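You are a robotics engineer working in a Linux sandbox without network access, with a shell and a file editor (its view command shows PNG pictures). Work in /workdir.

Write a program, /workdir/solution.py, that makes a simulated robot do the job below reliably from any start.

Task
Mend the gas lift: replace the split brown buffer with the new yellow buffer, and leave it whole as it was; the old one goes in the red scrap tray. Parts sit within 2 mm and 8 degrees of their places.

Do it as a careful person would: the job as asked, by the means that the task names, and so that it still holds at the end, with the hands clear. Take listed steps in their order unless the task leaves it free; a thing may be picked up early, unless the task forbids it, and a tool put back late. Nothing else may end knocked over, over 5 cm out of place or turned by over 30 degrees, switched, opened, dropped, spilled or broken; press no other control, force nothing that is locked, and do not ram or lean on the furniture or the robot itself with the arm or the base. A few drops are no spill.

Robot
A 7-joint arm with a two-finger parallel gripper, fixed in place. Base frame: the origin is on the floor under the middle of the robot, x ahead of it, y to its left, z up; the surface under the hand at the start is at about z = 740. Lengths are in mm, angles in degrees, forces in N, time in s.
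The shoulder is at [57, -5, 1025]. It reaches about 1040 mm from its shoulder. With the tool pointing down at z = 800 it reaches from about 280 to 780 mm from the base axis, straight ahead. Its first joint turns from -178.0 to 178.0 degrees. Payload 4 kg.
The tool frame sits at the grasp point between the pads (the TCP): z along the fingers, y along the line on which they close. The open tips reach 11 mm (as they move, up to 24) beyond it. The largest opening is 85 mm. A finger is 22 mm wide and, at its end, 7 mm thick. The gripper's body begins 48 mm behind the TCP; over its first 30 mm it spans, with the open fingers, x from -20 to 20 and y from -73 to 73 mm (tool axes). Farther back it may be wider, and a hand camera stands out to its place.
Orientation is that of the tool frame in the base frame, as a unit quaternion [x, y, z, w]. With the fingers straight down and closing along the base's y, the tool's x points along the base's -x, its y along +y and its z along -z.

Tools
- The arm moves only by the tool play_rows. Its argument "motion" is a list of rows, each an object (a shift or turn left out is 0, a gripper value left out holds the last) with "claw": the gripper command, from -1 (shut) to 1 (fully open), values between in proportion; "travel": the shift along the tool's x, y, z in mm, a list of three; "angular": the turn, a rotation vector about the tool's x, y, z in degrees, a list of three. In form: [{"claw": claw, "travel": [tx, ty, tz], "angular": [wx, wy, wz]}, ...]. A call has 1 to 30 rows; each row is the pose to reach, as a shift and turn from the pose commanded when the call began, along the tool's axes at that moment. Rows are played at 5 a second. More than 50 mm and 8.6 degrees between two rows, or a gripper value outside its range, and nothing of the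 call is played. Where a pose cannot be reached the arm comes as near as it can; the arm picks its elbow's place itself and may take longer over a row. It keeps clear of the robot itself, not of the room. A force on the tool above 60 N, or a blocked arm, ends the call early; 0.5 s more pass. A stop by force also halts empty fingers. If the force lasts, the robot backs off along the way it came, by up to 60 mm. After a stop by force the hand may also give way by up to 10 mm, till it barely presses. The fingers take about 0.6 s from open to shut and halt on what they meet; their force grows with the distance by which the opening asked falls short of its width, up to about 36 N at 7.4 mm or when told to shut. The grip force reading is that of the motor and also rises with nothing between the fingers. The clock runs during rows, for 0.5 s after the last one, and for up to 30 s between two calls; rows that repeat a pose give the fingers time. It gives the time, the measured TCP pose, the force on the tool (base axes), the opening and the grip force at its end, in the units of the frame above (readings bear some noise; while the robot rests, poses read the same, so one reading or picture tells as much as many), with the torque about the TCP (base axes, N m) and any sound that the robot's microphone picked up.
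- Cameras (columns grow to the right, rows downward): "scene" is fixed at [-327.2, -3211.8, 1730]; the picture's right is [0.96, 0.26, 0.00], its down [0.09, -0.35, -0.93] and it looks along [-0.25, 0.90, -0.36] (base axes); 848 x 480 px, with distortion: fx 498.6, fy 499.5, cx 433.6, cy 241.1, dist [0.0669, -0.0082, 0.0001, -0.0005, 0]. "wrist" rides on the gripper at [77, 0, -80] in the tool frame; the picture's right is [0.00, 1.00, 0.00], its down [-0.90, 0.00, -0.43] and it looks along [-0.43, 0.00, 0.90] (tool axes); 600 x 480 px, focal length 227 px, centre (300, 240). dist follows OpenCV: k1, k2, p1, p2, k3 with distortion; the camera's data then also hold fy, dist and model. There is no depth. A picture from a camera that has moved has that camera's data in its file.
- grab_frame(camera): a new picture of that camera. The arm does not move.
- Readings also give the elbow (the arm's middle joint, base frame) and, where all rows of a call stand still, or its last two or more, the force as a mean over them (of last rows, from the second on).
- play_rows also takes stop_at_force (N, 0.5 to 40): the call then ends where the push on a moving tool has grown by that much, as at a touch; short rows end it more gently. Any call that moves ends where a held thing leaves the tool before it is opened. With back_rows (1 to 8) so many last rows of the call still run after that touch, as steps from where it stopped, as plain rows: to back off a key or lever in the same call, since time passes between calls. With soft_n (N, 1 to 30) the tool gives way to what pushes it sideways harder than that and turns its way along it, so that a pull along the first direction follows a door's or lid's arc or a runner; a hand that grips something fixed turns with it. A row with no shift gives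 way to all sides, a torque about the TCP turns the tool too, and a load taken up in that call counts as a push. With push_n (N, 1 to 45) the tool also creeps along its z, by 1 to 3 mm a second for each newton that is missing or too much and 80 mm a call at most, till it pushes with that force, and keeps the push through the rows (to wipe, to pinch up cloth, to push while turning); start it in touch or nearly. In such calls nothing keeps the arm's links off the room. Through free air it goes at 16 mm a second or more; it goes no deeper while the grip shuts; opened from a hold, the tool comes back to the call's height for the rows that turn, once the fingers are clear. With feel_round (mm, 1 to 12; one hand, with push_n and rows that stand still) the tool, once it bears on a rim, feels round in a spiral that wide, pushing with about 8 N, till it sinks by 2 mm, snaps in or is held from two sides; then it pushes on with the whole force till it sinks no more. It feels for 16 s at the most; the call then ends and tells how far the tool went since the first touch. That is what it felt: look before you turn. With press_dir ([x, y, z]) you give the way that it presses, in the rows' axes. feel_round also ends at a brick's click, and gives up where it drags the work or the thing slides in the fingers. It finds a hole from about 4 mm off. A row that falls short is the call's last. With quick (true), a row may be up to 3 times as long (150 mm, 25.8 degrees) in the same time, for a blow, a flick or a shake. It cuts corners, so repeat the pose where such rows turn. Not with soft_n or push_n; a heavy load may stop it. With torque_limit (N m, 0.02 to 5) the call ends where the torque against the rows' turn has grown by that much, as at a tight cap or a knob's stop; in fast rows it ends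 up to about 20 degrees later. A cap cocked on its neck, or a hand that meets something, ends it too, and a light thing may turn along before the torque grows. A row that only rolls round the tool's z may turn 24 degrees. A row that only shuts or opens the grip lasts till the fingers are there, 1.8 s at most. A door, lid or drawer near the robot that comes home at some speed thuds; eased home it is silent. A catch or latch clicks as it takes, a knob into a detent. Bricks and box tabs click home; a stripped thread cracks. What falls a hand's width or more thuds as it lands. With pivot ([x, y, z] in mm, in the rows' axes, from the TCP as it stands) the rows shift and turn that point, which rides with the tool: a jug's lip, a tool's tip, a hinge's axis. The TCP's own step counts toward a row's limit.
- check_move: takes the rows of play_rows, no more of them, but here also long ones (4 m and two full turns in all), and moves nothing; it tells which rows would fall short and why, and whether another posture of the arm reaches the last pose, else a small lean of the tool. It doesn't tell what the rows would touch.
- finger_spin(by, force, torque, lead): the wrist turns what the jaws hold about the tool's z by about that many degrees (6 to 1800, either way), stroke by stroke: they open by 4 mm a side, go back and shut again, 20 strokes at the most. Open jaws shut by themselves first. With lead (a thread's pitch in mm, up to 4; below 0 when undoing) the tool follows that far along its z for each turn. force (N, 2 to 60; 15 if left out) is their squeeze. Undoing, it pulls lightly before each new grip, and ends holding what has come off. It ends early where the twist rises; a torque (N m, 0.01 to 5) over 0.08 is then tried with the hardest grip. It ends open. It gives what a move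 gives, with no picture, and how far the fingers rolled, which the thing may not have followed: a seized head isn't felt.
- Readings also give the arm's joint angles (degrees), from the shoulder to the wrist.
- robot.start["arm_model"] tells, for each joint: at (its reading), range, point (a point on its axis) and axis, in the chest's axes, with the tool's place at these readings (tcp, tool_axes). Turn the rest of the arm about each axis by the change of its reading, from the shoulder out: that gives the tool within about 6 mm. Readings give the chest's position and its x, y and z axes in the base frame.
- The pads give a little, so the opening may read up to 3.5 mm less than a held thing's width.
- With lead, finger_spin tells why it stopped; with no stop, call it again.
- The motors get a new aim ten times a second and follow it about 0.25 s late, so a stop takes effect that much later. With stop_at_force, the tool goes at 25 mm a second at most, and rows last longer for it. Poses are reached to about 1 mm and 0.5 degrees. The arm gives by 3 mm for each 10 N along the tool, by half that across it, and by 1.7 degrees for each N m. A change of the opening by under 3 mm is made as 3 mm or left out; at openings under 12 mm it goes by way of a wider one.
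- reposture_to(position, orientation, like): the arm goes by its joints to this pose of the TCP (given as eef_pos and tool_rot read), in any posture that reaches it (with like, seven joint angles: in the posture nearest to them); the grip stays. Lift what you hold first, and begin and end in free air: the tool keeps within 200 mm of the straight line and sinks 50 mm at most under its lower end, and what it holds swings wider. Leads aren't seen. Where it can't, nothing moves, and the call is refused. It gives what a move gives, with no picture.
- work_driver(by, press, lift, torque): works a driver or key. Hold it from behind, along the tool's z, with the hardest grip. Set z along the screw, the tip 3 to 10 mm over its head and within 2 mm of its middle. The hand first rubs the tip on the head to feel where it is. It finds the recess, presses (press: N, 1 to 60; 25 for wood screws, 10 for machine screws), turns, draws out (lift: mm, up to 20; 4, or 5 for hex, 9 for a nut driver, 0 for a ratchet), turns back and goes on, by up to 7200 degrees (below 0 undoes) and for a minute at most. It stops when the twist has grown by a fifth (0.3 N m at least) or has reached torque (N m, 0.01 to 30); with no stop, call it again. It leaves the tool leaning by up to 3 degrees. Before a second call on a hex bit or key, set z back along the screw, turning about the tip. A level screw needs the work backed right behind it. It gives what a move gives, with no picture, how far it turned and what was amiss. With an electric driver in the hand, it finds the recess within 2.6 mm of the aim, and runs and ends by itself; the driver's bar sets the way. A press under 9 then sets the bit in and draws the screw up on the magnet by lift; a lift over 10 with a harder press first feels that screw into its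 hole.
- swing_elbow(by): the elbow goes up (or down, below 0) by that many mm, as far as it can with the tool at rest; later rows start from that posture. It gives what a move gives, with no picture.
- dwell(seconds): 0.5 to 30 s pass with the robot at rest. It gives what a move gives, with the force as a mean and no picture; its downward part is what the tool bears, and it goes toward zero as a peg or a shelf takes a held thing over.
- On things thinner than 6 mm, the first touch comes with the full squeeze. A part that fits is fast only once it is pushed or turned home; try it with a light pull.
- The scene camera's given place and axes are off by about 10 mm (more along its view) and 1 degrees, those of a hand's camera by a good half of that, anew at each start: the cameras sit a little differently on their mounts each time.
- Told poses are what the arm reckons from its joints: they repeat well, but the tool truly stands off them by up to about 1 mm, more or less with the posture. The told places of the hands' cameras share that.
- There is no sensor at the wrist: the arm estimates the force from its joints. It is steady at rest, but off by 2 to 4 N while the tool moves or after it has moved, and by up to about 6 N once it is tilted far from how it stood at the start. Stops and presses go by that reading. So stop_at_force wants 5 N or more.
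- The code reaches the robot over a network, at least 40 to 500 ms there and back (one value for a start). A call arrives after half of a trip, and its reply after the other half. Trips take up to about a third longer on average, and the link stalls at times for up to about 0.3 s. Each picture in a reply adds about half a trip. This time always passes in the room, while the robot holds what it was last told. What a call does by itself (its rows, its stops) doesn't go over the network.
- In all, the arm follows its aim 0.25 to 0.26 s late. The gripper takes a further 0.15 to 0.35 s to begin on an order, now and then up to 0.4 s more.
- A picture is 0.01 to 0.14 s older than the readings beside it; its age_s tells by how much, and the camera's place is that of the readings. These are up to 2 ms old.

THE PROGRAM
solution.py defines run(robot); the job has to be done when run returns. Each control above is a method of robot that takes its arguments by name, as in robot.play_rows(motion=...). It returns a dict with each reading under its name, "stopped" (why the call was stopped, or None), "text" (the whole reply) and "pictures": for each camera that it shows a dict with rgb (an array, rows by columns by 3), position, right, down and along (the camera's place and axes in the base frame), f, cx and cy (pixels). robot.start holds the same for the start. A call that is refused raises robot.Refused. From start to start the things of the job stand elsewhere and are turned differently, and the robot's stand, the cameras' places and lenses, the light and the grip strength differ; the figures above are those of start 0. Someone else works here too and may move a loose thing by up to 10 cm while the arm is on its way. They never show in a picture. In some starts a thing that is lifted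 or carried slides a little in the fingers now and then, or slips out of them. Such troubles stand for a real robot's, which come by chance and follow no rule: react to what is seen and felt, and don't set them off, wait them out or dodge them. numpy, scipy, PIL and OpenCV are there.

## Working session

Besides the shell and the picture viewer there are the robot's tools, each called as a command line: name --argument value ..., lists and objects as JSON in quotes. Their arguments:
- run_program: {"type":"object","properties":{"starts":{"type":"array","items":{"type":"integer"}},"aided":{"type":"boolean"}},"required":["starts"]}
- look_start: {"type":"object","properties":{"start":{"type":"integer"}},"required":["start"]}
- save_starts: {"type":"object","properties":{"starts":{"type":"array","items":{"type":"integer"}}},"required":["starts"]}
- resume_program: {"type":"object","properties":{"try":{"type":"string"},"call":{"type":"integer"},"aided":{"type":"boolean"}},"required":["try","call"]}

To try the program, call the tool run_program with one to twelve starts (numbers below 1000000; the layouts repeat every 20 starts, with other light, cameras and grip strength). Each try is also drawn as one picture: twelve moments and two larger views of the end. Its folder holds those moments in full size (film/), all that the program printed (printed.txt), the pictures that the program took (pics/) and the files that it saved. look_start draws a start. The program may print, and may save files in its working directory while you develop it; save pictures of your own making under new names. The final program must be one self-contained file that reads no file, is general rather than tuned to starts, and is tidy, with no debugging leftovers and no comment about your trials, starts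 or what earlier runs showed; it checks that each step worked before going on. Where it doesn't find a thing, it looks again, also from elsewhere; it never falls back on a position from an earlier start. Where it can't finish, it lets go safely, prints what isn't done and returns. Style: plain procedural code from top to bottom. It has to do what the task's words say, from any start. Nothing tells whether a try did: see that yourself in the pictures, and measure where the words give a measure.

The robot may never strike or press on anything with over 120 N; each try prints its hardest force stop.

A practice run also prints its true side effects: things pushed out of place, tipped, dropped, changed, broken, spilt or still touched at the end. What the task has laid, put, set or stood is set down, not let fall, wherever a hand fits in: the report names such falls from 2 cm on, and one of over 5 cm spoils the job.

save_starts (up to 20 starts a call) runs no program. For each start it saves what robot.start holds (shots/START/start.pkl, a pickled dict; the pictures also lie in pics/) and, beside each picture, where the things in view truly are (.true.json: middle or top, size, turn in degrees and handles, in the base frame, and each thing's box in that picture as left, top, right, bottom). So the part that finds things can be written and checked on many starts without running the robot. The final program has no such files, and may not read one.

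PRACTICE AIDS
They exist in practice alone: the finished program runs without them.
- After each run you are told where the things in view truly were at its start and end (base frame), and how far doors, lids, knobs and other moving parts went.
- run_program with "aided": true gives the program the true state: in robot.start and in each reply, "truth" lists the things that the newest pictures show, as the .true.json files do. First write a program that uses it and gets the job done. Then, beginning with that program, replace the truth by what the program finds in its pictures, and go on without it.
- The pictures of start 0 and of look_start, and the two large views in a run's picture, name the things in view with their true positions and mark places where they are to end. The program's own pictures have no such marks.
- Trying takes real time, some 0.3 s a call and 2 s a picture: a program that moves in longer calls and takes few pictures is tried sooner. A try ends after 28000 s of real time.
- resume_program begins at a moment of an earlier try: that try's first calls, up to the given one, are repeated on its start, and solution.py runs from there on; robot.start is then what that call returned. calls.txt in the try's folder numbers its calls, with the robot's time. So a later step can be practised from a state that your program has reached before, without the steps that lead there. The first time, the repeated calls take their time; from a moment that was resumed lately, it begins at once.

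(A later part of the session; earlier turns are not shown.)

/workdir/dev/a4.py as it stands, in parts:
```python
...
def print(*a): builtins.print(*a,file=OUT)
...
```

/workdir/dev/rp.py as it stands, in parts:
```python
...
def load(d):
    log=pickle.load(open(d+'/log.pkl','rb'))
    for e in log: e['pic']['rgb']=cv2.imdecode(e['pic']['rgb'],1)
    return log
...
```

View /tmp/a.png

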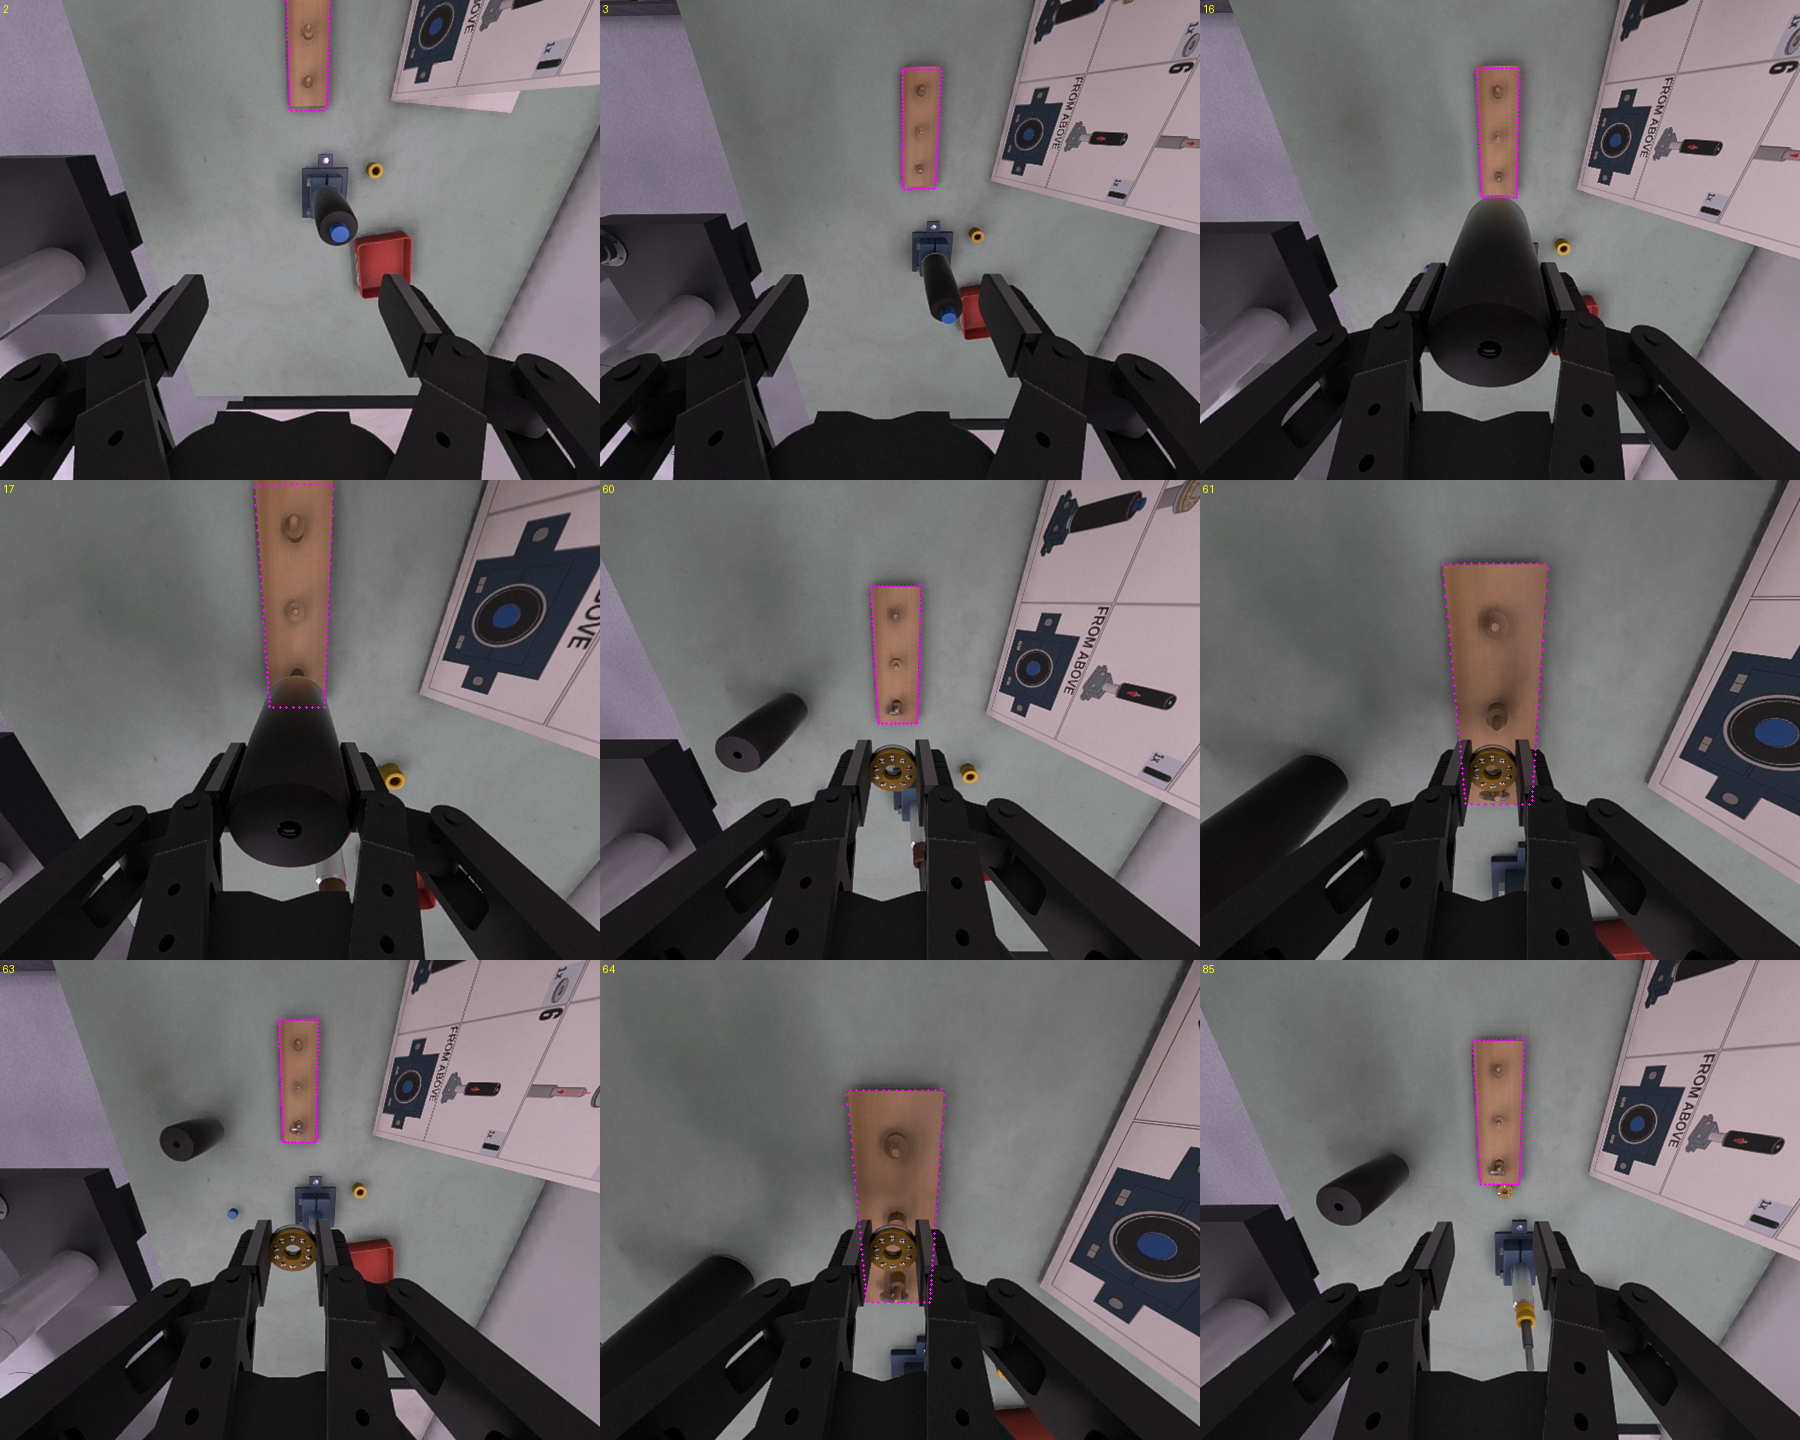

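```bash
cd /workdir; awk '/PIC 10 /,0' runs/018_start4/log.txt | cut -c1-170 | sed 's/thread_on_peg\/come_over_peg\//../' | grep -v "^PIC" | awk '/take_bearing_off/,0' | head -170; grep -n "board" runs/018_start4/log.txt | head -12
```

```text
  take_bearing_off/pile_on_lift/look_at_lift/travel/move 165.8 [520.3, 220.4, 975.2] F [-0.8, -1.4, -0.9] w 67.5 g 0.0  
  take_bearing_off/pile_on_lift/look_at_lift/travel/move 168.5 [704.7, 49.2, 974.1] F [0.0, -1.7, -0.1] w 41.6 g 0.1  
  take_bearing_off/pile_on_lift/look_at_lift/move 169.7 [704.9, 50.5, 960.8] F [-2.0, -1.3, -0.4] w 41.6 g 0.1  
   > pile_at (('washer', 'cage'), [-0.12, -0.42], [0.45, 0.76, 0.51, 0.65, 0.77])
  take_bearing_off/take/move 173.4 [705.6, 49.9, 913.5] F [-0.4, -0.4, -0.3] w 41.6 g 0.0  
  take_bearing_off/take/set_fingers 175.5 [705.7, 50.1, 914.1] F [-0.5, -0.6, 0.0] w 23.5 g 21.8  
   > take (('washer', 'cage'), 'grasp', [0.03, -0.15, -7.54], 'vs', [0.15, -0.27, -7.54], [0.81])
  take_bearing_off/move 178.2 [705.7, 49.8, 953.4] F [-1.1, -0.3, -0.1] w 23.5 g 22.1  
  ..come_over/carry/travel/move 179.3 [705.6, 49.7, 962.6] F [-0.5, 0.2, -0.8] w 23.5 g 21.7  
  ..come_over/carry/travel/move 181.9 [674.9, 269.4, 964.1] F [-2.0, -1.4, -0.5] w 23.5 g 21.9  
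   > recognise ('board', True, [674.79, 269.61, 754.0, 0.0, 0.0, 0.1], [0.98])
  take_bearing_off/park_pile/..come_over/move 184.7 [676.0, 269.6, 817.9] F [-0.8, 0.6, -0.4] w 23.5 g 21.6  
   > recognise ('board', True, [674.9, 269.35, 754.0, 0.0, 0.0, 0.06], [0.72])
   > held_pose (('washer', 'cage'), [675.09, 269.03, 810.2], 'grasp', [0.02, -0.29, -7.54], [0.84])
   > recognise ('board', True, [674.93, 269.3, 754.0, 0.0, 0.0, 0.13], [0.71])
  take_bearing_off/park_pile/thread_on_peg/thread/move 187.6 [675.9, 269.8, 796.5] F [-2.5, -0.7, -0.8] w 23.5 g 21.8  
   > held_pose (('washer', 'cage'), [675.15, 268.97, 789.58], 'grasp', [0.05, -0.47, -7.54], [0.82])
   > recognise ('board', True, [674.81, 269.36, 754.0, 0.0, 0.0, -0.03], [0.64])
  take_bearing_off/park_pile/thread_on_peg/thread/move 189.4 [675.2, 270.6, 797.1] F [-2.3, 0.1, -0.7] w 23.5 g 21.8  
   > held_pose (('washer', 'cage'), [674.29, 269.68, 789.69], 'grasp', [-0.0, -0.45, -7.54], [0.81])
   > recognise ('board', True, [674.63, 269.4, 754.0, 0.0, 0.0, -0.14], [0.6])
  take_bearing_off/park_pile/thread_on_peg/thread/move 191.5 [676.0, 269.9, 797.3] F [-2.6, 0.2, -1.2] w 23.5 g 21.9  
   > held_pose (('washer', 'cage'), [675.22, 268.93, 789.51], 'grasp', [0.04, -0.48, -7.54], [0.8])
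   > recognise ('board', True, [674.9, 269.38, 754.0, 0.0, 0.0, 0.01], [0.63])
  take_bearing_off/park_pile/thread_on_peg/thread/move 193.3 [675.1, 270.6, 797.1] F [-3.0, 0.2, -1.1] w 23.5 g 22.0  
   > held_pose (('washer', 'cage'), [674.35, 269.79, 789.48], 'grasp', [0.03, -0.45, -7.54], [0.82])
   > recognise ('board', True, [674.66, 269.54, 754.0, 0.0, 0.0, -0.14], [0.59])
  take_bearing_off/park_pile/thread_on_peg/thread/move 196.8 [675.8, 270.7, 780.2] F [-1.7, -0.2, 0.7] w 23.5 g 21.9  
   > held_pose (('washer', 'cage'), [674.98, 269.74, 772.57], 'grasp', [0.05, -0.42, -7.54], [0.78])
  take_bearing_off/park_pile/thread_on_peg/thread/release/set_fingers 199.1 [675.7, 270.5, 778.8] F [-1.8, -0.6, -1.1] w 42.1 g 0.0  
  take_bearing_off/park_pile/move 200.5 [675.2, 270.4, 821.7] F [-1.8, 0.1, -0.5] w 42.1 g 0.0  
   > pile_at (('washer', 'cage'), [0.14, 0.19], [0.59, 0.78, 0.53, 0.63, 0.8])
  take_bearing_off/pile_on_lift/look_at_lift/travel/move 203.4 [675.6, 270.4, 975.9] F [0.0, -2.2, 0.3] w 42.1 g 0.1  
  take_bearing_off/pile_on_lift/look_at_lift/travel/move 205.9 [704.7, 49.7, 975.1] F [-1.3, 1.1, -0.8] w 42.1 g 0.0  
  take_bearing_off/pile_on_lift/look_at_lift/move 207.1 [705.3, 49.7, 960.1] F [-1.1, 0.4, -0.6] w 42.1 g 0.0  
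   > pile_at ((), None, [0.22, 0.14, 0.25, 0.11, 0.24])
  scrap_old_buffer/fetch/look_at_lift/travel/move 209.1 [705.1, 50.1, 975.1] F [-1.9, -0.5, -1.6] w 42.1 g 0.1  
  scrap_old_buffer/fetch/look_at_lift/travel/move 210.2 [705.2, 49.9, 975.3] F [-2.0, -0.4, -1.2] w 42.1 g 0.0  
  scrap_old_buffer/fetch/look_at_lift/move 211.4 [705.1, 50.0, 960.7] F [-2.0, 0.1, -0.7] w 42.1 g 0.0  
   > on_lift ('old buffer', [-0.08, 0.0, 872.45], [0.88])
  scrap_old_buffer/fetch/take/move 216.4 [705.7, 49.7, 878.3] F [-0.8, -1.0, 0.6] w 42.1 g 0.1  
  scrap_old_buffer/fetch/take/set_fingers 218.4 [705.7, 49.7, 878.4] F [-0.8, -0.9, 0.4] w 24.0 g 22.1  
   > take ('old buffer', 'grasp', [-0.0, 0.32, -6.31], 'vs', [-0.0, 0.32, -6.31], [0.39])
  scrap_old_buffer/move 221.7 [706.5, 49.8, 969.2] F [-1.6, 0.4, -1.1] w 24.0 g 21.7  
   > held_pose ('old buffer', [704.93, 50.01, 962.41], 'grasp', [0.02, 0.17, -6.31], [0.81])
   > clear_yaw ([916.29, -81.82, 772.31], np.float64(-185.1027379770925))
  scrap_old_buffer/come_over/carry/travel/move 228.0 [906.9, -80.9, 968.8] F [-1.5, 1.0, -0.8] w 24.0 g 22.2  
   > recognise ('tray', True, [915.75, -81.07, 775.0, 0.0, 0.0, 14.75], [0.61])
   > clear_yaw ([915.75, -81.07, 771.4], np.float64(-185.05883850291332))
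  scrap_old_buffer/come_over/move 230.4 [906.9, -80.2, 853.1] F [-1.4, 0.2, -0.7] w 24.0 g 21.9  
   > recognise ('tray', True, [915.97, -81.57, 775.0, 0.0, 0.0, 14.67], [0.76])
   > clear_yaw ([915.97, -81.57, 771.66], np.float64(-185.08883663266826))
  scrap_old_buffer/move 232.4 [906.8, -80.1, 853.3] F [-1.4, 0.1, -0.7] w 24.0 g 21.5  
  scrap_old_buffer/set_down/move 234.1 [906.6, -80.1, 787.6] F [-1.1, -1.8, -1.0] w 24.0 g 21.6  
  scrap_old_buffer/set_down/move 237.2 [907.1, -80.3, 774.5] F [-2.5, -2.3, -0.2] w 24.0 g 21.4 stopped in row 11: the force on the tool changed by as much  
  scrap_old_buffer/set_down/release/set_fingers 238.7 [907.0, -80.3, 774.3] F [-2.6, -2.0, -0.9] w 42.1 g 0.0  
  scrap_old_buffer/move 240.5 [906.5, -80.0, 854.7] F [-1.3, 0.3, -0.1] w 42.1 g 0.1  
  fit_new_buffer/put_on_lift/fetch/set_fingers 242.5 [906.4, -80.2, 854.2] F [-1.3, 0.4, 0.0] w 42.1 g 0.1  
   > clear_yaw ([681.73, -45.54, 769.0], -270)
  fit_new_buffer/put_on_lift/fetch/come_over/travel/move 244.5 [906.7, -80.8, 974.8] F [-0.9, 1.8, -2.0] w 42.1 g 0.1  
  fit_new_buffer/put_on_lift/fetch/come_over/travel/move 249.8 [681.5, -45.6, 974.6] F [-0.2, -0.8, -0.3] w 42.1 g 0.1  
   > recognise ('new buffer', True, [681.4, -44.39, 762.0, 0.0, 0.0, 0.0], [0.92, 0.81])
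   > clear_yaw ([681.4, -44.39, 769.0], -270)
  fit_new_buffer/put_on_lift/fetch/come_over/move 252.8 [682.7, -43.0, 806.3] F [-0.7, 0.0, -0.8] w 42.1 g 0.1  
   > recognise ('new buffer', True, [681.33, -45.11, 762.0, 0.0, 0.0, 0.0], [0.98, 0.43])
  fit_new_buffer/put_on_lift/fetch/take/move 256.1 [682.0, -44.8, 769.1] F [-0.5, 0.4, -0.3] w 42.1 g 0.0  
  fit_new_buffer/put_on_lift/fetch/take/set_fingers 257.9 [681.9, -44.8, 769.2] F [-0.4, 0.3, -0.4] w 23.2 g 21.3  
   > take ('new buffer', 'grasp', [0.06, 0.27, -7.33], 'vs', [0.37, 0.12, -7.33], [0.85])
  fit_new_buffer/put_on_lift/thread_on_lift/carry/travel/move 260.9 [681.6, -44.8, 969.7] F [-0.4, -0.5, 0.7] w 23.2 g 22.0  
  fit_new_buffer/put_on_lift/thread_on_lift/carry/travel/move 266.7 [696.7, 15.1, 968.4] F [-1.5, -0.3, 2.2] w 23.2 g 21.6  
  fit_new_buffer/put_on_lift/thread_on_lift/carry/travel/move 271.1 [705.3, 50.4, 968.9] F [-0.4, -0.4, 0.3] w 23.2 g 22.5  
   > held_pose ('new buffer', [704.3, 49.61, 961.72], 'grasp', [0.0, -0.2, -7.33], [0.83])
  fit_new_buffer/put_on_lift/thread_on_lift/thread/move 273.1 [705.8, 49.7, 958.1] F [-0.4, -0.4, 0.7] w 23.2 g 21.7  
   > held_pose ('new buffer', [704.83, 49.68, 950.82], 'grasp', [0.01, -0.23, -7.33], [0.86])
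  fit_new_buffer/put_on_lift/thread_on_lift/thread/move 277.1 [706.1, 50.2, 898.7] F [-2.9, -2.0, 0.1] w 23.2 g 21.9  
  fit_new_buffer/put_on_lift/thread_on_lift/thread/move 280.4 [706.4, 50.5, 879.4] F [-0.6, -0.7, 0.6] w 23.2 g 22.3  
   > held_pose ('new buffer', [705.36, 49.85, 871.84], 'grasp', [0.15, -0.15, -7.33], [0.53])
  fit_new_buffer/put_on_lift/thread_on_lift/thread/release/set_fingers 282.6 [706.4, 50.5, 879.5] F [-0.7, -1.1, 0.5] w 42.4 g 0.0  
  fit_new_buffer/put_on_lift/look_at_lift/travel/move 284.3 [705.8, 50.7, 974.7] F [-0.9, -1.3, -0.8] w 42.4 g 0.1  
  fit_new_buffer/put_on_lift/look_at_lift/travel/move 285.5 [705.1, 49.1, 974.6] F [-2.0, -0.9, 0.0] w 42.4 g 0.1  
  fit_new_buffer/put_on_lift/look_at_lift/move 286.6 [705.2, 49.5, 960.8] F [-1.8, 0.2, 0.6] w 42.4 g 0.1  
   > on_lift ('new buffer', [-0.03, 0.0, 872.4], [0.84])
  put_bearing_back/pile_on_lift/look_at_lift/travel/move 288.7 [705.4, 49.8, 975.5] F [-3.9, -1.1, -1.0] w 42.4 g 0.0  
  put_bearing_back/pile_on_lift/look_at_lift/travel/move 289.9 [705.2, 49.8, 975.1] F [-2.5, -1.4, -1.5] w 42.4 g 0.0  
  put_bearing_back/pile_on_lift/look_at_lift/move 291.1 [704.6, 50.2, 960.0] F [-1.4, -0.4, -0.4] w 42.4 g 0.0  
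   > pile_at ((), None, [0.2, 0.12, 0.13, 0.15, 0.11])
  put_bearing_back/come_over_peg/come_over/travel/move 293.0 [704.2, 50.4, 974.4] F [-0.4, -0.7, -0.8] w 42.4 g 0.0  
  put_bearing_back/come_over_peg/come_over/travel/move 295.8 [674.8, 269.7, 975.3] F [-1.9, -0.6, -0.2] w 42.4 g 0.0  
   > recognise ('board', True, [674.63, 269.5, 754.0, 0.0, 0.0, 0.05], [0.98])
  put_bearing_back/come_over_peg/come_over/move 298.7 [675.4, 269.0, 820.5] F [0.5, 0.8, 0.2] w 42.4 g 0.1  
   > recognise ('board', True, [674.9, 269.53, 754.0, 0.0, 0.0, 0.09], [0.96])
   > pile_at (('washer', 'cage'), [0.11, 0.32], [0.66, 0.81, 0.45, 0.67, 0.75])
  put_bearing_back/take/move 302.2 [675.9, 270.6, 780.0] F [0.2, -0.2, 0.2] w 42.4 g 0.0  
  put_bearing_back/take/set_fingers 304.3 [676.2, 270.7, 780.2] F [0.6, -0.6, 0.3] w 23.5 g 22.1  
   > take (('washer', 'cage'), 'grasp', [0.01, -0.56, -7.95], 'vs', [0.0, -0.57, -7.95], [0.81])
  put_bearing_back/move 306.8 [676.1, 270.3, 806.6] F [-1.0, 0.1, -0.5] w 23.5 g 21.9  
  put_bearing_back/thread_on_lift/carry/travel/move 309.0 [675.7, 270.6, 964.2] F [-1.7, -1.1, 0.1] w 23.5 g 22.2  
  put_bearing_back/thread_on_lift/carry/travel/move 311.6 [705.4, 49.4, 964.4] F [0.2, 0.1, -1.5] w 23.5 g 21.9  
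   > held_pose (('washer', 'cage'), [704.43, 48.72, 956.33], 'grasp', [0.02, -0.27, -7.95], [0.91])
  put_bearing_back/thread_on_lift/thread/move 313.7 [706.1, 50.5, 943.0] F [-0.8, -0.5, -1.7] w 23.5 g 21.4  
   > held_pose (('washer', 'cage'), [705.01, 50.13, 935.11], 'grasp', [0.05, -0.27, -7.95], [0.89])
  put_bearing_back/thread_on_lift/thread/move 318.4 [706.0, 50.5, 914.4] F [-1.0, -0.5, 2.0] w 23.5 g 21.5  
   > held_pose (('washer', 'cage'), [704.96, 49.76, 906.51], 'grasp', [0.09, -0.35, -7.95], [0.81])
  put_bearing_back/thread_on_lift/thread/release/set_fingers 320.9 [705.8, 50.5, 913.2] F [-0.9, -0.7, 1.2] w 42.1 g 0.1  
  put_bearing_back/pile_on_lift/look_at_lift/travel/move 322.6 [705.4, 51.1, 975.3] F [-1.6, -1.4, -0.6] w 42.1 g 0.1  
  put_bearing_back/pile_on_lift/look_at_lift/travel/move 323.8 [705.6, 49.3, 975.4] F [-1.0, -1.4, 0.0] w 42.1 g 0.1  
  put_bearing_back/pile_on_lift/look_at_lift/move 324.9 [704.8, 50.0, 960.6] F [-1.0, -2.1, -0.4] w 42.1 g 0.0  
   > pile_at (('washer', 'cage'), [-0.25, -0.05], [0.48, 0.85, 0.54, 0.83, 0.8])
  put_bearing_back/come_over_peg/come_over/travel/move 326.9 [704.8, 50.1, 974.4] F [-1.6, -0.2, 0.3] w 42.1 g 0.1  
  put_bearing_back/come_over_peg/come_over/travel/move 329.0 [675.3, 214.9, 975.3] F [-0.2, -1.3, -0.8] w 42.1 g 0.0  
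   > recognise ('board', True, [674.52, 269.25, 754.0, 0.0, 0.0, 0.11], [0.98])
  put_bearing_back/come_over_peg/come_over/move 331.9 [676.1, 214.3, 820.6] F [-0.9, -1.8, 2.0] w 42.1 g 0.0  
   > recognise ('board', True, [674.76, 269.8, 754.0, 0.0, 0.0, 0.03], [0.79])
   > pile_at (('washer',), [0.19, -0.28], [0.84, 0.28, 0.52, 0.41, 0.51])
  put_bearing_back/take/move 335.4 [675.7, 214.8, 779.8] F [-1.5, -2.0, 0.9] w 42.1 g 0.2  
  put_bearing_back/take/set_fingers 337.7 [675.7, 215.0, 780.1] F [-1.4, -1.8, 1.0] w 23.5 g 22.1  
   > take (('washer',), 'grasp', [-0.04, -0.62, -11.47], 'vs', [0.15, -0.17, -11.47], [0.8])
  put_bearing_back/move 340.3 [675.4, 215.2, 807.2] F [-1.5, 0.2, -0.6] w 23.5 g 21.6  
  put_bearing_back/thread_on_lift/carry/travel/move 342.4 [674.8, 215.3, 963.8] F [0.4, -1.2, -0.5] w 23.5 g 21.4  
  put_bearing_back/thread_on_lift/carry/travel/move 344.6 [706.0, 48.4, 964.0] F [-1.1, -0.2, -0.5] w 23.5 g 22.4  
   > held_pose (('washer',), [704.62, 48.6, 952.71], 'grasp', [-0.01, -0.18, -11.47], [0.94])
  put_bearing_back/thread_on_lift/thread/move 346.8 [706.0, 50.9, 943.1] F [-1.6, 0.5, 0.4] w 23.5 g 21.8  
   > held_pose (('washer',), [705.02, 50.55, 931.79], 'grasp', [-0.0, -0.24, -11.47], [0.86])
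  put_bearing_back/thread_on_lift/thread/move 348.7 [706.2, 49.6, 942.1] F [-2.0, 0.8, 0.1] w 23.5 g 21.7  
   > held_pose (('washer',), [705.08, 49.09, 930.47], 'grasp', [-0.02, -0.23, -11.47], [0.87])
  put_bearing_back/thread_on_lift/thread/move 350.7 [705.9, 51.1, 943.4] F [-2.6, 0.9, 0.0] w 23.5 g 21.8  
   > held_pose (('washer',), [705.15, 50.57, 931.66], 'grasp', [0.01, -0.25, -11.47], [0.84])
  put_bearing_back/thread_on_lift/thread/move 352.5 [705.2, 50.5, 942.8] F [-1.6, 1.7, -0.3] w 23.5 g 22.1  
   > held_pose (('washer',), [704.64, 49.47, 931.98], 'grasp', [-0.0, -0.24, -11.47], [0.9])
  put_bearing_back/thread_on_lift/thread/move 354.3 [705.9, 51.0, 943.0] F [-1.7, 0.8, -0.2] w 23.5 g 21.3  
  put_bearing_back/thread_on_lift/thread/move 357.6 [706.2, 50.3, 929.2] F [-1.8, -1.2, 0.1] w 23.5 g 21.3 stopped in row 11: the force on the tool changed by as much  
   > held_pose (('washer',), [705.35, 49.86, 917.88], 'grasp', [-0.07, -0.15, -11.47], [0.69])
  put_bearing_back/thread_on_lift/thread/move 359.7 [706.3, 50.6, 948.1] F [-1.4, -0.2, 0.2] w 23.5 g 22.1  
   > held_pose (('washer',), [705.22, 50.08, 936.29], 'grasp', [-0.01, -0.22, -11.47], [0.91])
  put_bearing_back/thread_on_lift/thread/move 361.5 [706.6, 50.4, 943.1] F [0.0, 0.7, -0.7] w 23.5 g 21.5  
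   > held_pose (('washer',), [705.44, 50.1, 931.71], 'grasp', [-0.01, -0.28, -11.47], [0.88])
  put_bearing_back/thread_on_lift/thread/move 363.4 [705.7, 50.0, 942.8] F [-0.5, 0.6, -0.1] w 23.5 g 21.7  
   > held_pose (('washer',), [704.49, 49.45, 931.07], 'grasp', [-0.04, -0.27, -11.47], [0.88])
  put_bearing_back/thread_on_lift/thread/move 365.3 [706.4, 50.9, 942.8] F [-0.7, 0.3, -0.9] w 23.5 g 22.1  
   > held_pose (('washer',), [705.09, 50.11, 931.19], 'grasp', [-0.03, -0.28, -11.47], [0.84])
  put_bearing_back/thread_on_lift/thread/move 369.1 [706.1, 50.4, 929.2] F [-1.1, 0.4, -1.0] w 23.5 g 22.0 stopped in row 11: the force on the tool changed by as much  
   > held_pose (('washer',), [705.12, 50.0, 917.87], 'grasp', [-0.01, -0.12, -11.47], [0.71])
  put_bearing_back/thread_on_lift/thread/move 371.1 [705.5, 50.8, 947.1] F [-1.8, -0.4, -1.7] w 23.5 g 21.7  
   > held_pose (('washer',), [704.84, 50.38, 935.68], 'grasp', [0.0, -0.23, -11.47], [0.91])
  put_bearing_back/thread_on_lift/thread/move 373.0 [706.2, 50.8, 943.5] F [-0.9, -1.1, 0.1] w 23.5 g 21.7  
   > held_pose (('washer',), [705.03, 50.39, 931.78], 'grasp', [-0.02, -0.31, -11.47], [0.86])
  put_bearing_back/thread_on_lift/thread/move 375.0 [706.1, 50.9, 943.5] F [-1.0, -0.9, 0.2] w 23.5 g 21.5  
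   > held_pose (('washer',), [705.05, 50.42, 931.88], 'grasp', [-0.01, -0.29, -11.47], [0.86])
  put_bearing_back/thread_on_lift/thread/move 376.8 [706.7, 51.9, 942.4] F [-0.8, 0.0, 0.3] w 23.5 g 22.2  
   > held_pose (('washer',), [705.86, 51.35, 930.87], 'grasp', [0.02, -0.27, -11.47], [0.87])
  put_bearing_back/thread_on_lift/thread/move 378.8 [705.2, 51.7, 943.5] F [-1.0, 0.8, 0.5] w 23.5 g 22.4  
   > held_pose (('washer',), [704.5, 50.82, 932.08], 'grasp', [-0.03, -0.28, -11.47], [0.81])
  put_bearing_back/thread_on_lift/thread/move 380.7 [705.3, 51.7, 942.4] F [-0.8, 0.6, 0.7] w 23.5 g 21.5  
  put_bearing_back/thread_on_lift/thread/move 383.8 [705.9, 50.4, 929.4] F [-1.8, -1.9, 0.0] w 23.5 g 22.1 stopped in row 11: the force on the tool changed by as much  
   > held_pose (('washer',), [705.04, 50.02, 917.88], 'grasp', [-0.03, -0.19, -11.47], [0.69])
  put_bearing_back/thread_on_lift/thread/move 385.8 [705.8, 51.8, 947.3] F [-1.4, -1.2, -0.8] w 23.5 g 21.6  
   > held_pose (('washer',), [704.7, 50.76, 935.47], 'grasp', [-0.03, -0.26, -11.47], [0.9])
  put_bearing_back/thread_on_lift/thread/move 387.6 [706.9, 50.0, 943.7] F [-1.9, -1.1, 0.4] w 23.5 g 22.0  
   > held_pose (('washer',), [705.42, 49.4, 932.08], 'grasp', [-0.02, -0.3, -11.47], [0.91])
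  put_bearing_back/thread_on_lift/thread/move 389.5 [705.7, 49.1, 942.5] F [-2.1, -0.5, 0.8] w 23.5 g 21.9  
   > held_pose (('washer',), [705.17, 48.6, 931.19], 'grasp', [-0.01, -0.3, -11.47], [0.91])
  put_bearing_back/thread_on_lift/thread/move 393.5 [706.1, 49.7, 928.9] F [-0.9, -0.5, 0.9] w 23.5 g 21.6 stopped in row 11: the force on the tool changed by as much  
   > held_pose (('washer',), [705.02, 49.22, 917.68], 'grasp', [-0.06, -0.19, -11.47], [0.76])
  put_bearing_back/thread_on_lift/thread/move 395.6 [706.3, 49.0, 947.5] F [-0.9, 0.9, -1.5] w 23.5 g 22.0  
   > held_pose (('washer',), [705.24, 48.81, 935.29], 'grasp', [-0.01, -0.29, -11.47], [0.92])
  put_bearing_back/thread_on_lift/thread/move 397.5 [707.0, 50.2, 943.2] F [-1.2, 0.6, -1.1] w 23.5 g 21.9  
   > held_pose (('washer',), [705.92, 49.64, 932.07], 'grasp', [-0.02, -0.28, -11.47], [0.91])
  put_bearing_back/thread_on_lift/thread/move 401.4 [706.3, 50.1, 928.9] F [-0.4, 0.7, 1.3] w 23.5 g 22.1 stopped in row 11: the force on the tool changed by as much  
   > held_pose (('washer',), [705.12, 49.75, 917.67], 'grasp', [-0.02, -0.26, -11.47], [0.7])
  put_bearing_back/thread_on_lift/thread/move 403.4 [706.5, 50.5, 948.0] F [-1.2, 0.2, 0.6] w 23.5 g 21.9  
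27:   > recognise ('board', False, None, [0.15, 0.14])
28:   > recognise ('board', False, None, [0.25, 0.14, 0.24, 0.14])
29:   > recognise ('board', True, [674.58, 269.25, 754.0, 0.0, 0.0, 0.15], [0.62, 0.13, 0.49, 0.12])
67:   > recognise ('board', True, [674.84, 269.13, 754.0, 0.0, 0.0, 0.12], [0.98])
70:   > recognise ('board', True, [674.82, 268.84, 754.0, 0.0, 0.0, 0.12], [0.76])
73:   > recognise ('board', True, [674.89, 268.89, 754.0, 0.0, 0.0, 0.11], [0.77])
77:   > recognise ('board', True, [674.73, 269.22, 754.0, 0.0, 0.0, 0.14], [0.77])
81:   > recognise ('board', True, [674.72, 269.27, 754.0, 0.0, 0.0, 0.15], [0.78])
85:   > recognise ('board', True, [674.64, 269.25, 754.0, 0.0, 0.0, 0.1], [0.77])
89:   > recognise ('board', True, [674.87, 269.15, 754.0, 0.0, 0.0, 0.08], [0.77])
132:   > recognise ('board', True, [674.79, 269.61, 754.0, 0.0, 0.0, 0.1], [0.98])
135:   > recognise ('board', True, [674.9, 269.35, 754.0, 0.0, 0.0, 0.06], [0.72])
```

```bash
cd /workdir; wc -l dev/a3.py; sed -n '/^def run/,$p' dev/a3.py | head -150; grep -n "washer" runs/018_start4/log.txt | tail -5 | cut -c1-200; tail -12 runs/018_start4/log.txt | cut -c1-200
```

```text
134 dev/a3.py
def run(robot):
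    OUT.seek(0); OUT.truncate(); S['robot']=robot; S['r']=robot.start; S['log']=[]; S['T']={}; S['held']=None
    S['p']=np.array(robot.start['eef_pos'],float); S['R']=Rot.from_quat(robot.start['tool_rot']).as_matrix()
    try: job(robot)
    except Exception as e:
        print('FAIL',repr(e)); r=snap('fail')
    pickle.dump(S['log'],open('log.pkl','wb'))
    open('log.txt','w').write(OUT.getvalue())
374:   > held_pose (('washer',), [705.35, 48.27, 931.79], 'grasp', [0.0, -0.32, -11.47], [0.91])
377:   > held_pose (('washer',), [705.06, 47.77, 931.69], 'grasp', [-0.0, -0.32, -11.47], [0.91])
380:   > held_pose (('washer',), [705.04, 49.19, 917.97], 'grasp', [0.04, -0.23, -11.47], [0.72])
382:!! Unfinished ('washer',) does not go on
391:   > recognise (('washer',), True, [659.56, -120.16, 742.5, 0.0, 0.0, 0.0], [0.64, 0.5, 0.31, 0.35, 0.42, 0.26])
   > free_spot [660.0, -120.0]
  let_go_safely/park/carry/travel/move 431.6 [705.4, 48.0, 962.6] F [-1.3, -1.1, -0.6] w 23.5 g 21.9  
  let_go_safely/park/carry/travel/move 433.9 [660.3, -120.5, 964.7] F [-1.2, -0.6, -0.1] w 23.5 g 22.1  
  let_go_safely/park/set_down/move 436.3 [660.2, -119.6, 779.5] F [-0.6, 0.2, 0.7] w 23.2 g 22.1  
  let_go_safely/park/set_down/move 439.7 [661.0, -119.8, 763.9] F [-0.2, 0.6, 1.7] w 23.2 g 21.9 stopped in row 12: the force on the tool changed by as much  
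  let_go_safely/park/set_down/release/set_fingers 441.3 [661.1, -119.9, 763.8] F [-0.2, 0.5, 0.8] w 42.4 g 0.1  
  let_go_safely/park/move 442.6 [660.3, -119.1, 796.8] F [-1.2, -0.7, -0.1] w 42.4 g 0.1  
PIC 99 let_go_safely/park
   > recognise (('washer',), True, [659.56, -120.16, 742.5, 0.0, 0.0, 0.0], [0.64, 0.5, 0.31, 0.35, 0.42, 0.26])
  let_go_safely/back_off/set_fingers 445.0 [660.5, -118.9, 798.1] F [-0.7, -1.4, 0.6] w 57.2 g 0.0  
  let_go_safely/back_off/move 447.4 [660.5, -119.2, 974.6] F [-1.3, -0.3, 0.5] w 57.2 g 0.1  
cpu 6.133389607
```

```bash
cd /workdir; sed -n 1,134p dev/a3.py
```

```text
import numpy as np, cv2, pickle
from scipy.spatial.transform import Rotation as Rot
np.set_printoptions(precision=1, suppress=True, linewidth=200)
import io,builtins
OUT=io.StringIO()
def print(*a): builtins.print(*a,file=OUT)
DOWN = np.array([[-1.,0,0],[0,1,0],[0,0,-1]])
S = {'log':[], 'T':{}, 'held':None}
SKIP=('t','eef_pos','wrist_force','ft_torque','gripper_width','grip_force','mean force','text','pictures','truth','elbow','chest position','chest axes','tool_rot','arm_model','joint angles',"joints allow a turn about the tool's z of")
def ori(yaw=0,pitch=0):
    return Rot.from_euler('z',yaw,degrees=True).as_matrix()@Rot.from_euler('y',-pitch,degrees=True).as_matrix()@DOWN
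def note(r):
    for o in r.get('truth',[]):
        if 'centre' in o: S['T'][o['name']]=np.array(o['centre'])
def show(tag,r):
    note(r)
    h=[(o['name'][-6:],list(np.round(np.array(o['centre'])-r['eef_pos'],1).tolist()),o['tilt']) for o in r.get('truth',[]) if S['held'] and o['name'] in S['held']]
    print(tag,r['t'],r['eef_pos'],'F',r['wrist_force'],'w',r['gripper_width'],'g',r['grip_force'],(r['stopped'] or '')[:90],{k:v for k,v in r.items() if not k.startswith('stopped') and k not in SKIP} or '',h or '','J',r['joint angles'])
def move(p=None,R=None,w=None,step=45,hold=0,tag='move',**kw):
    p0,R0=S['p'],S['R']
    p=p0 if p is None else np.array(p,float); R=R0 if R is None else R
    d=R0.T@(p-p0); a=Rot.from_matrix(R0.T@R).as_rotvec(degrees=True)
    n=int(max(1,np.ceil(np.linalg.norm(d)/step),np.ceil(np.linalg.norm(a)/8)))
    if n+hold>30:
        move((p+p0)/2,R0@Rot.from_rotvec(a/2,degrees=True).as_matrix(),w,step,0,tag,**kw)
        return move(p,R,w,step,hold,tag,**kw)
    rows=[dict(travel=(d*k/n).tolist(),angular=(a*k/n).tolist()) for k in list(range(1,n+1))+[n]*hold]
    if w is not None:
        for q in rows: q['claw']=float(np.clip(w/42.5-1,-1,1))
    r=S['robot'].play_rows(motion=rows,**kw)
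    S['r']=r; m=np.array(r['eef_pos'])
    if any('out of reach' in k for k in r): S['p']=m; S['R']=Rot.from_quat(r['tool_rot']).as_matrix()
    elif r['stopped'] and 'line' in r['stopped']:
        u=(p-p0)/np.linalg.norm(p-p0); S['p']=p0+u*((m-p0)@u)
    elif r['stopped'] or 'push_n' in kw: S['p']=m
    else: S['p'],S['R']=p,R
    show(tag,r)
    return r
def exact(p,**kw):
    r=move(p,**kw)
    e=np.array(r['eef_pos'])-p
    if np.linalg.norm(e[:2])>0.9:
        S['p']=S['p']+e; r=move(p,tag='fix')
    return r
def snap(tag):
    r=S['robot'].grab_frame(camera='wrist'); note(r); q=S['r']
    pic=dict(r['pictures']['wrist']); pic['rgb']=cv2.imencode('.png',pic['rgb'],[cv2.IMWRITE_PNG_COMPRESSION,3])[1]
    S['log'].append(dict(tag=tag,p=q['eef_pos'],q=q['tool_rot'],w=q['gripper_width'],pic=pic,truth=r.get('truth')))
    return r
def grip(w): return move(w=w,tag=f'grip{w}')
def at(xy,z): return np.array([xy[0],xy[1],z],float)
def up(z,**kw): return move(at(S['p'],z),**kw)
def down(z,f=6): return move(at(S['p'],z),step=2,stop_at_force=f,tag='touch')
def check():
    if S['r']['gripper_width']<10: raise RuntimeError('lost')
def lost(): return S['r']['gripper_width']<10 or S['r']['grip_force']<8 or 'left the tool' in (S['r']['stopped'] or '')
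def go(p,**kw):
    move(p,**kw)
    if lost(): raise Lost()
class Lost(Exception): pass
def retry(name,fn):
    for k in range(4):
        try: return fn()
        except Lost:
            S['robot'].dwell(seconds=1); r=snap('lost'); print('LOST',name,[(o['name'],o['centre'],o['tilt']) for o in r['truth'] if o['name'] in S['held']])
            grip(85); up(max(S['p'][2],960)); snap('lost2')
            if [o['tilt'] for o in r['truth'] if o['name']==name]!=[0]: raise RuntimeError('toppled')
def job(robot):
    T=S['T']; note(robot.start); R0=ori(-90)
    r=robot.reposture_to(position=[560,-60,1070],orientation=Rot.from_matrix(R0).as_quat().tolist(),like=[-7,30,0,65,0,85,97]); S['r']=r; S['p']=np.array(r['eef_pos']); S['R']=R0; show('repost',r)
    snap('survey'); move([560,120,1070]); snap('survey2'); move([540,280,1070]); snap('survey3')
    L=T['outer tube'][:2].copy()
    for k,(d,z,yaw) in enumerate([((0,30),1000,-90),((-20,0),965,-35),((20,0),965,-145),((0,0),965,-200),((-35,-25),965,-140),((30,-25),960,-90),((0,0),960,-90)]):
        move(at(L+d,z),ori(yaw)); snap(f'cal{k}')
    B=L+[-30,220]
    obs=[(L,150),(B,110),(B+[0,55],110),(B-[0,55],110),(T['scrap'][:2] if 'scrap' in T else T['red scrap tray'][:2],150),(T['yellow buffer'][:2],115)]
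    def spot(ref):
        c=[np.array([x,y]) for x in range(330,int(L[0])+1,10) for y in range(-300,400,10) if all(np.hypot(x-o[0],y-o[1])>d for o,d in obs) and 360<np.hypot(x,y)<700]
        s=min(c,key=lambda s:np.linalg.norm(s-ref)); obs.append((s,135)); return s
    PT=spot(B-[100,0]); PC=spot(L)
    print('spots',PT,PC)
    print('== cap off'); S['held']=['retaining cap']
    exact(at(L,939),w=40); grip(0); snap('cap_grip'); up(957,step=3); snap('cap_held')
    go(at(PC,957)); go(at(PC,775)); down(755); grip(40); up(810); snap('cap_parked'); up(970)
    move(at(B,970),w=85); up(830); snap('board_empty'); up(970)
    print('== tube off'); S['held']=['outer tube','ball cage','bearing washer']
    def f():
        move(at(L,970),w=85); snap('tube_top'); exact(at(L,888)); grip(0); snap('tube_grip'); go(at(L,898),step=2); show('dwell',robot.dwell(seconds=9)); go(at(L,1030),step=30)
    retry('outer tube',f)
    snap('tube_held'); B=T['parking board'][:2].copy()
    go(at(L+[-15,80],1030)); go(at(B-[0,85],1000)); go(at(B-[0,55],900)); snap('tube_over_board'); B=T['parking board'][:2].copy()
    exact(at(B-[0,55],884)); check(); down(835); r=grip(60); snap('tube_on_peg')
    def f():
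        exact(at(T['outer tube'],S['p'][2])); up(T['outer tube'][2]+37); grip(0); go(at(S['p'],888),step=10); go(at(PT,888)); go(at(PT,850)); down(820)
    retry('outer tube',f); grip(70); up(960); snap('tube_parked')
    print('== stack off'); S['held']=['ball cage','bearing washer']
    move(at(L,960),w=40); snap('stack'); exact(at(L,919)); grip(0); snap('stack_grip'); go(at(L,960),step=8); snap('stack_held')
    B=T['parking board'][:2].copy()
    go(at(B,950)); go(at(B,840)); snap('board'); B=T['parking board'][:2].copy(); exact(at(B,806)); check(); snap('stack_over_peg'); down(776); grip(40); up(820); snap('stack_parked'); up(950)
    print('== old off'); S['held']=['split brown buffer']
    move(at(L,960)); snap('old'); exact(at(L,882)); grip(0); go(at(L,965),step=10); snap('old_held')
    Y=T['red scrap tray'][:2] if 'red scrap tray' in T else T['scrap'][:2]; pitch=float(np.clip((np.hypot(*Y)-730)/6,0,35)); R=ori(-180,-pitch) if pitch or np.linalg.norm(Y-L)<200 else R0
    go(at(Y*min(1,700/np.hypot(*Y)),965),R=R); snap('tray'); Y=T['red scrap tray'][:2]; go(at(Y,830)-24*R[:,2]); snap('tray2'); Y=T['red scrap tray'][:2]; go(at(Y,766)-24*R[:,2]); down(765); grip(36); up(850); snap('old_in_tray')
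    move(at(Y*min(1,700/np.hypot(*Y)),965),R0)
    print('== new on'); S['held']=['yellow buffer']
    def f():
        N=T['yellow buffer'][:2]; v=L-N; yaw=np.degrees(np.arctan2(v[1],v[0])) if np.linalg.norm(v)<190 else -90
        if yaw>-25: yaw=yaw-360 if yaw>40 else -30
        move(at(N,965),ori((yaw-90)/2),w=50); move(R=ori(yaw)); snap('new'); N=T['yellow buffer'][:2]; exact(at(N,810)); snap('new2');  N=T['yellow buffer'][:2]; exact(at(N,810)); up(770); grip(0); snap('new_grip'); go(at(N,965))
        go(at(L,965),R=ori((yaw-90)/2)); exact(at(L,965),R=R0); check(); snap('new_held'); move(at(L,870),step=4,stop_at_force=10,tag='touch')
    retry('yellow buffer',f); grip(40); up(960); snap('new_on')
    for P,name in ((0,'stack'),(-55,'washer')):
        print('==',name,'on'); S['held']=['ball cage','bearing washer']
        move(at(T['parking board'][:2]+[0,P],950)); up(820); snap(name+'_parked2'); exact(at(T['parking board'][:2]+[0,P],784)); grip(0); go(at(S['p'],810),step=8); go(at(S['p'],950)); exact(at(L,960)); check(); snap(name+'_held2'); down(910); grip(40); up(960); snap(name+'_on')
    R=ori(-90,35); move(at(L,1000),R); move(at(L,902)-45*R[:,2]); snap('side'); move(at(L,1000)); move(R=R0)
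    print('== tube on'); S['held']=['outer tube']
    def f():
        move(at(T['outer tube'],960),w=85); up(910); snap('tube_parked2'); exact(at(T['outer tube'],910)); up(837); grip(0); go(at(S['p'],1030)); go(at(L,1030)); exact(at(L,1030)); snap('tube_held2')
        go(at(L,920),step=5,stop_at_force=10); down(880,10)
    retry('outer tube',f); grip(70); up(960); snap('tube_on')
    print('== cap on'); S['held']=['retaining cap']
    def f():
        move(at(PC,960),w=40); up(810); snap('cap_parked2'); exact(at(T['retaining cap'],800)); up(766); grip(0); go(at(S['p'],960)); go(at(L,960)); exact(at(L,960)); snap('cap_held2')
    retry('retaining cap',f)
    down(925,8); r=move(hold=14,push_n=40,tag='push'); grip(40); up(1000); snap('end')
    print('END',T['outer tube'],T['retaining cap'])
def run(robot):
    OUT.seek(0); OUT.truncate(); S['robot']=robot; S['r']=robot.start; S['log']=[]; S['T']={}; S['held']=None
    S['p']=np.array(robot.start['eef_pos'],float); S['R']=Rot.from_quat(robot.start['tool_rot']).as_matrix()
    try: job(robot)
    except Exception as e:
        print('FAIL',repr(e)); r=snap('fail')
    pickle.dump(S['log'],open('log.pkl','wb'))
    open('log.txt','w').write(OUT.getvalue())
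```

```bash
cd /workdir; ls shots | head -30 | tr '\n' ' '; ls shots/3 shots/3/pics; python - <<'E'
import json,glob,numpy as np
for s in range(20):
    T={}
    for f in glob.glob(f'shots/{s}/pics/*.true.json'):
        d=json.load(open(f))
        for o in (d if isinstance(d,list) else d.get('things',d)):
            T[o['name']]=o
    if s==3: print(T.get('leaflet'),T.keys())
    try:
        b=np.array(T['parking board']['centre']); l=T['leaflet']; c=np.array(l['centre'])
        print(s,b,c-b,l['size'],l.get('turn',l.get('yaw')),T['parking board'].get('turn'))
    except Exception as e: print(s,repr(e))
E
```

```text
0 1 10 11 12 13 14 15 16 17 18 19 2 3 4 5 6 7 8 9 shots/3:
pics
start.pkl

shots/3/pics:
000_scene.json
000_scene.png
000_scene.true.json
000_wrist.json
000_wrist.png
000_wrist.true.json
0 KeyError('parking board')
1 KeyError('parking board')
2 KeyError('parking board')
None dict_keys(['outer tube', 'scrap'])
3 KeyError('parking board')
4 KeyError('parking board')
5 KeyError('parking board')
6 KeyError('parking board')
7 KeyError('leaflet')
8 KeyError('leaflet')
9 KeyError('parking board')
10 KeyError('parking board')
11 KeyError('parking board')
12 KeyError('parking board')
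13 KeyError('parking board')
14 KeyError('parking board')
15 KeyError('parking board')
16 KeyError('parking board')
17 KeyError('parking board')
18 KeyError('parking board')
19 KeyError('parking board')
```

```bash
cd /workdir; python - <<'E'
import pickle,glob,numpy as np
seen={}
for f in sorted(glob.glob('runs/*/log.pkl')):
    s=int(f.split('start')[1].split('/')[0])%20
    if s in seen: continue
    try: log=pickle.load(open(f,'rb'))
    except Exception: continue
    T={}
    for e in log:
        for o in (e.get('truth') or []) if isinstance(e,dict) else []: T.setdefault(o['name'],o)
    if 'leaflet' in T and 'parking board' in T:
        seen[s]=1
        l=T['leaflet'];b=T['parking board']
        if len(seen)==1: print(l,list(T))
        print(s,b['centre'],np.array(l['centre'])-b['centre'],l['size'],l.get('turn'),b.get('turn'))
E
```

```text
{'name': 'leaflet', 'centre': [798.0, 403.0, 873.0], 'size': [420.0, 193.0, 265.0], 'yaw': -76.0, 'tilt': 0, 'foot_top_z': [740.0, 1005.0]} ['yellow buffer', 'outer tube', 'retaining cap', 'scrap', 'red scrap tray', 'parking board', 'leaflet', 'bearing washer', 'split brown buffer', 'ball cage']
7 [526.0, 370.0, 759.0] [272.  33. 114.] [420.0, 193.0, 265.0] None None
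0 [526.0, 270.0, 759.0] [247. 121. 114.] [420.0, 193.0, 265.0] None None
1 [526.0, 370.0, 759.0] [256. -69. 114.] [420.0, 193.0, 265.0] None None
2 [576.0, 270.0, 759.0] [281. -34. 114.] [420.0, 193.0, 265.0] None None
3 [576.0, 370.0, 759.0] [242. 122. 114.] [420.0, 193.0, 265.0] None None
4 [676.0, 270.0, 759.0] [278.  88. 114.] [420.0, 193.0, 265.0] None None
5 [626.0, 320.0, 759.0] [205.  49. 114.] [420.0, 193.0, 265.0] None None
6 [626.0, 370.0, 759.0] [307.  28. 114.] [420.0, 193.0, 265.0] None None
8 [526.0, 320.0, 759.0] [293.  48. 114.] [420.0, 193.0, 265.0] None None
10 [576.0, 270.0, 759.0] [192.  36. 114.] [420.0, 193.0, 265.0] None None
11 [526.0, 370.0, 759.0] [309.  11. 114.] [420.0, 193.0, 265.0] None None
12 [526.0, 220.0, 759.0] [269. -48. 114.] [420.0, 193.0, 265.0] None None
13 [526.0, 220.0, 759.0] [313.  23. 114.] [420.0, 193.0, 265.0] None None
14 [576.0, 370.0, 759.0] [269.  44. 114.] [420.0, 193.0, 265.0] None None
15 [626.0, 320.0, 759.0] [328.  31. 114.] [420.0, 193.0, 265.0] None None
9 [576.0, 370.0, 759.0] [322.  24. 114.] [420.0, 193.0, 265.0] None None
```

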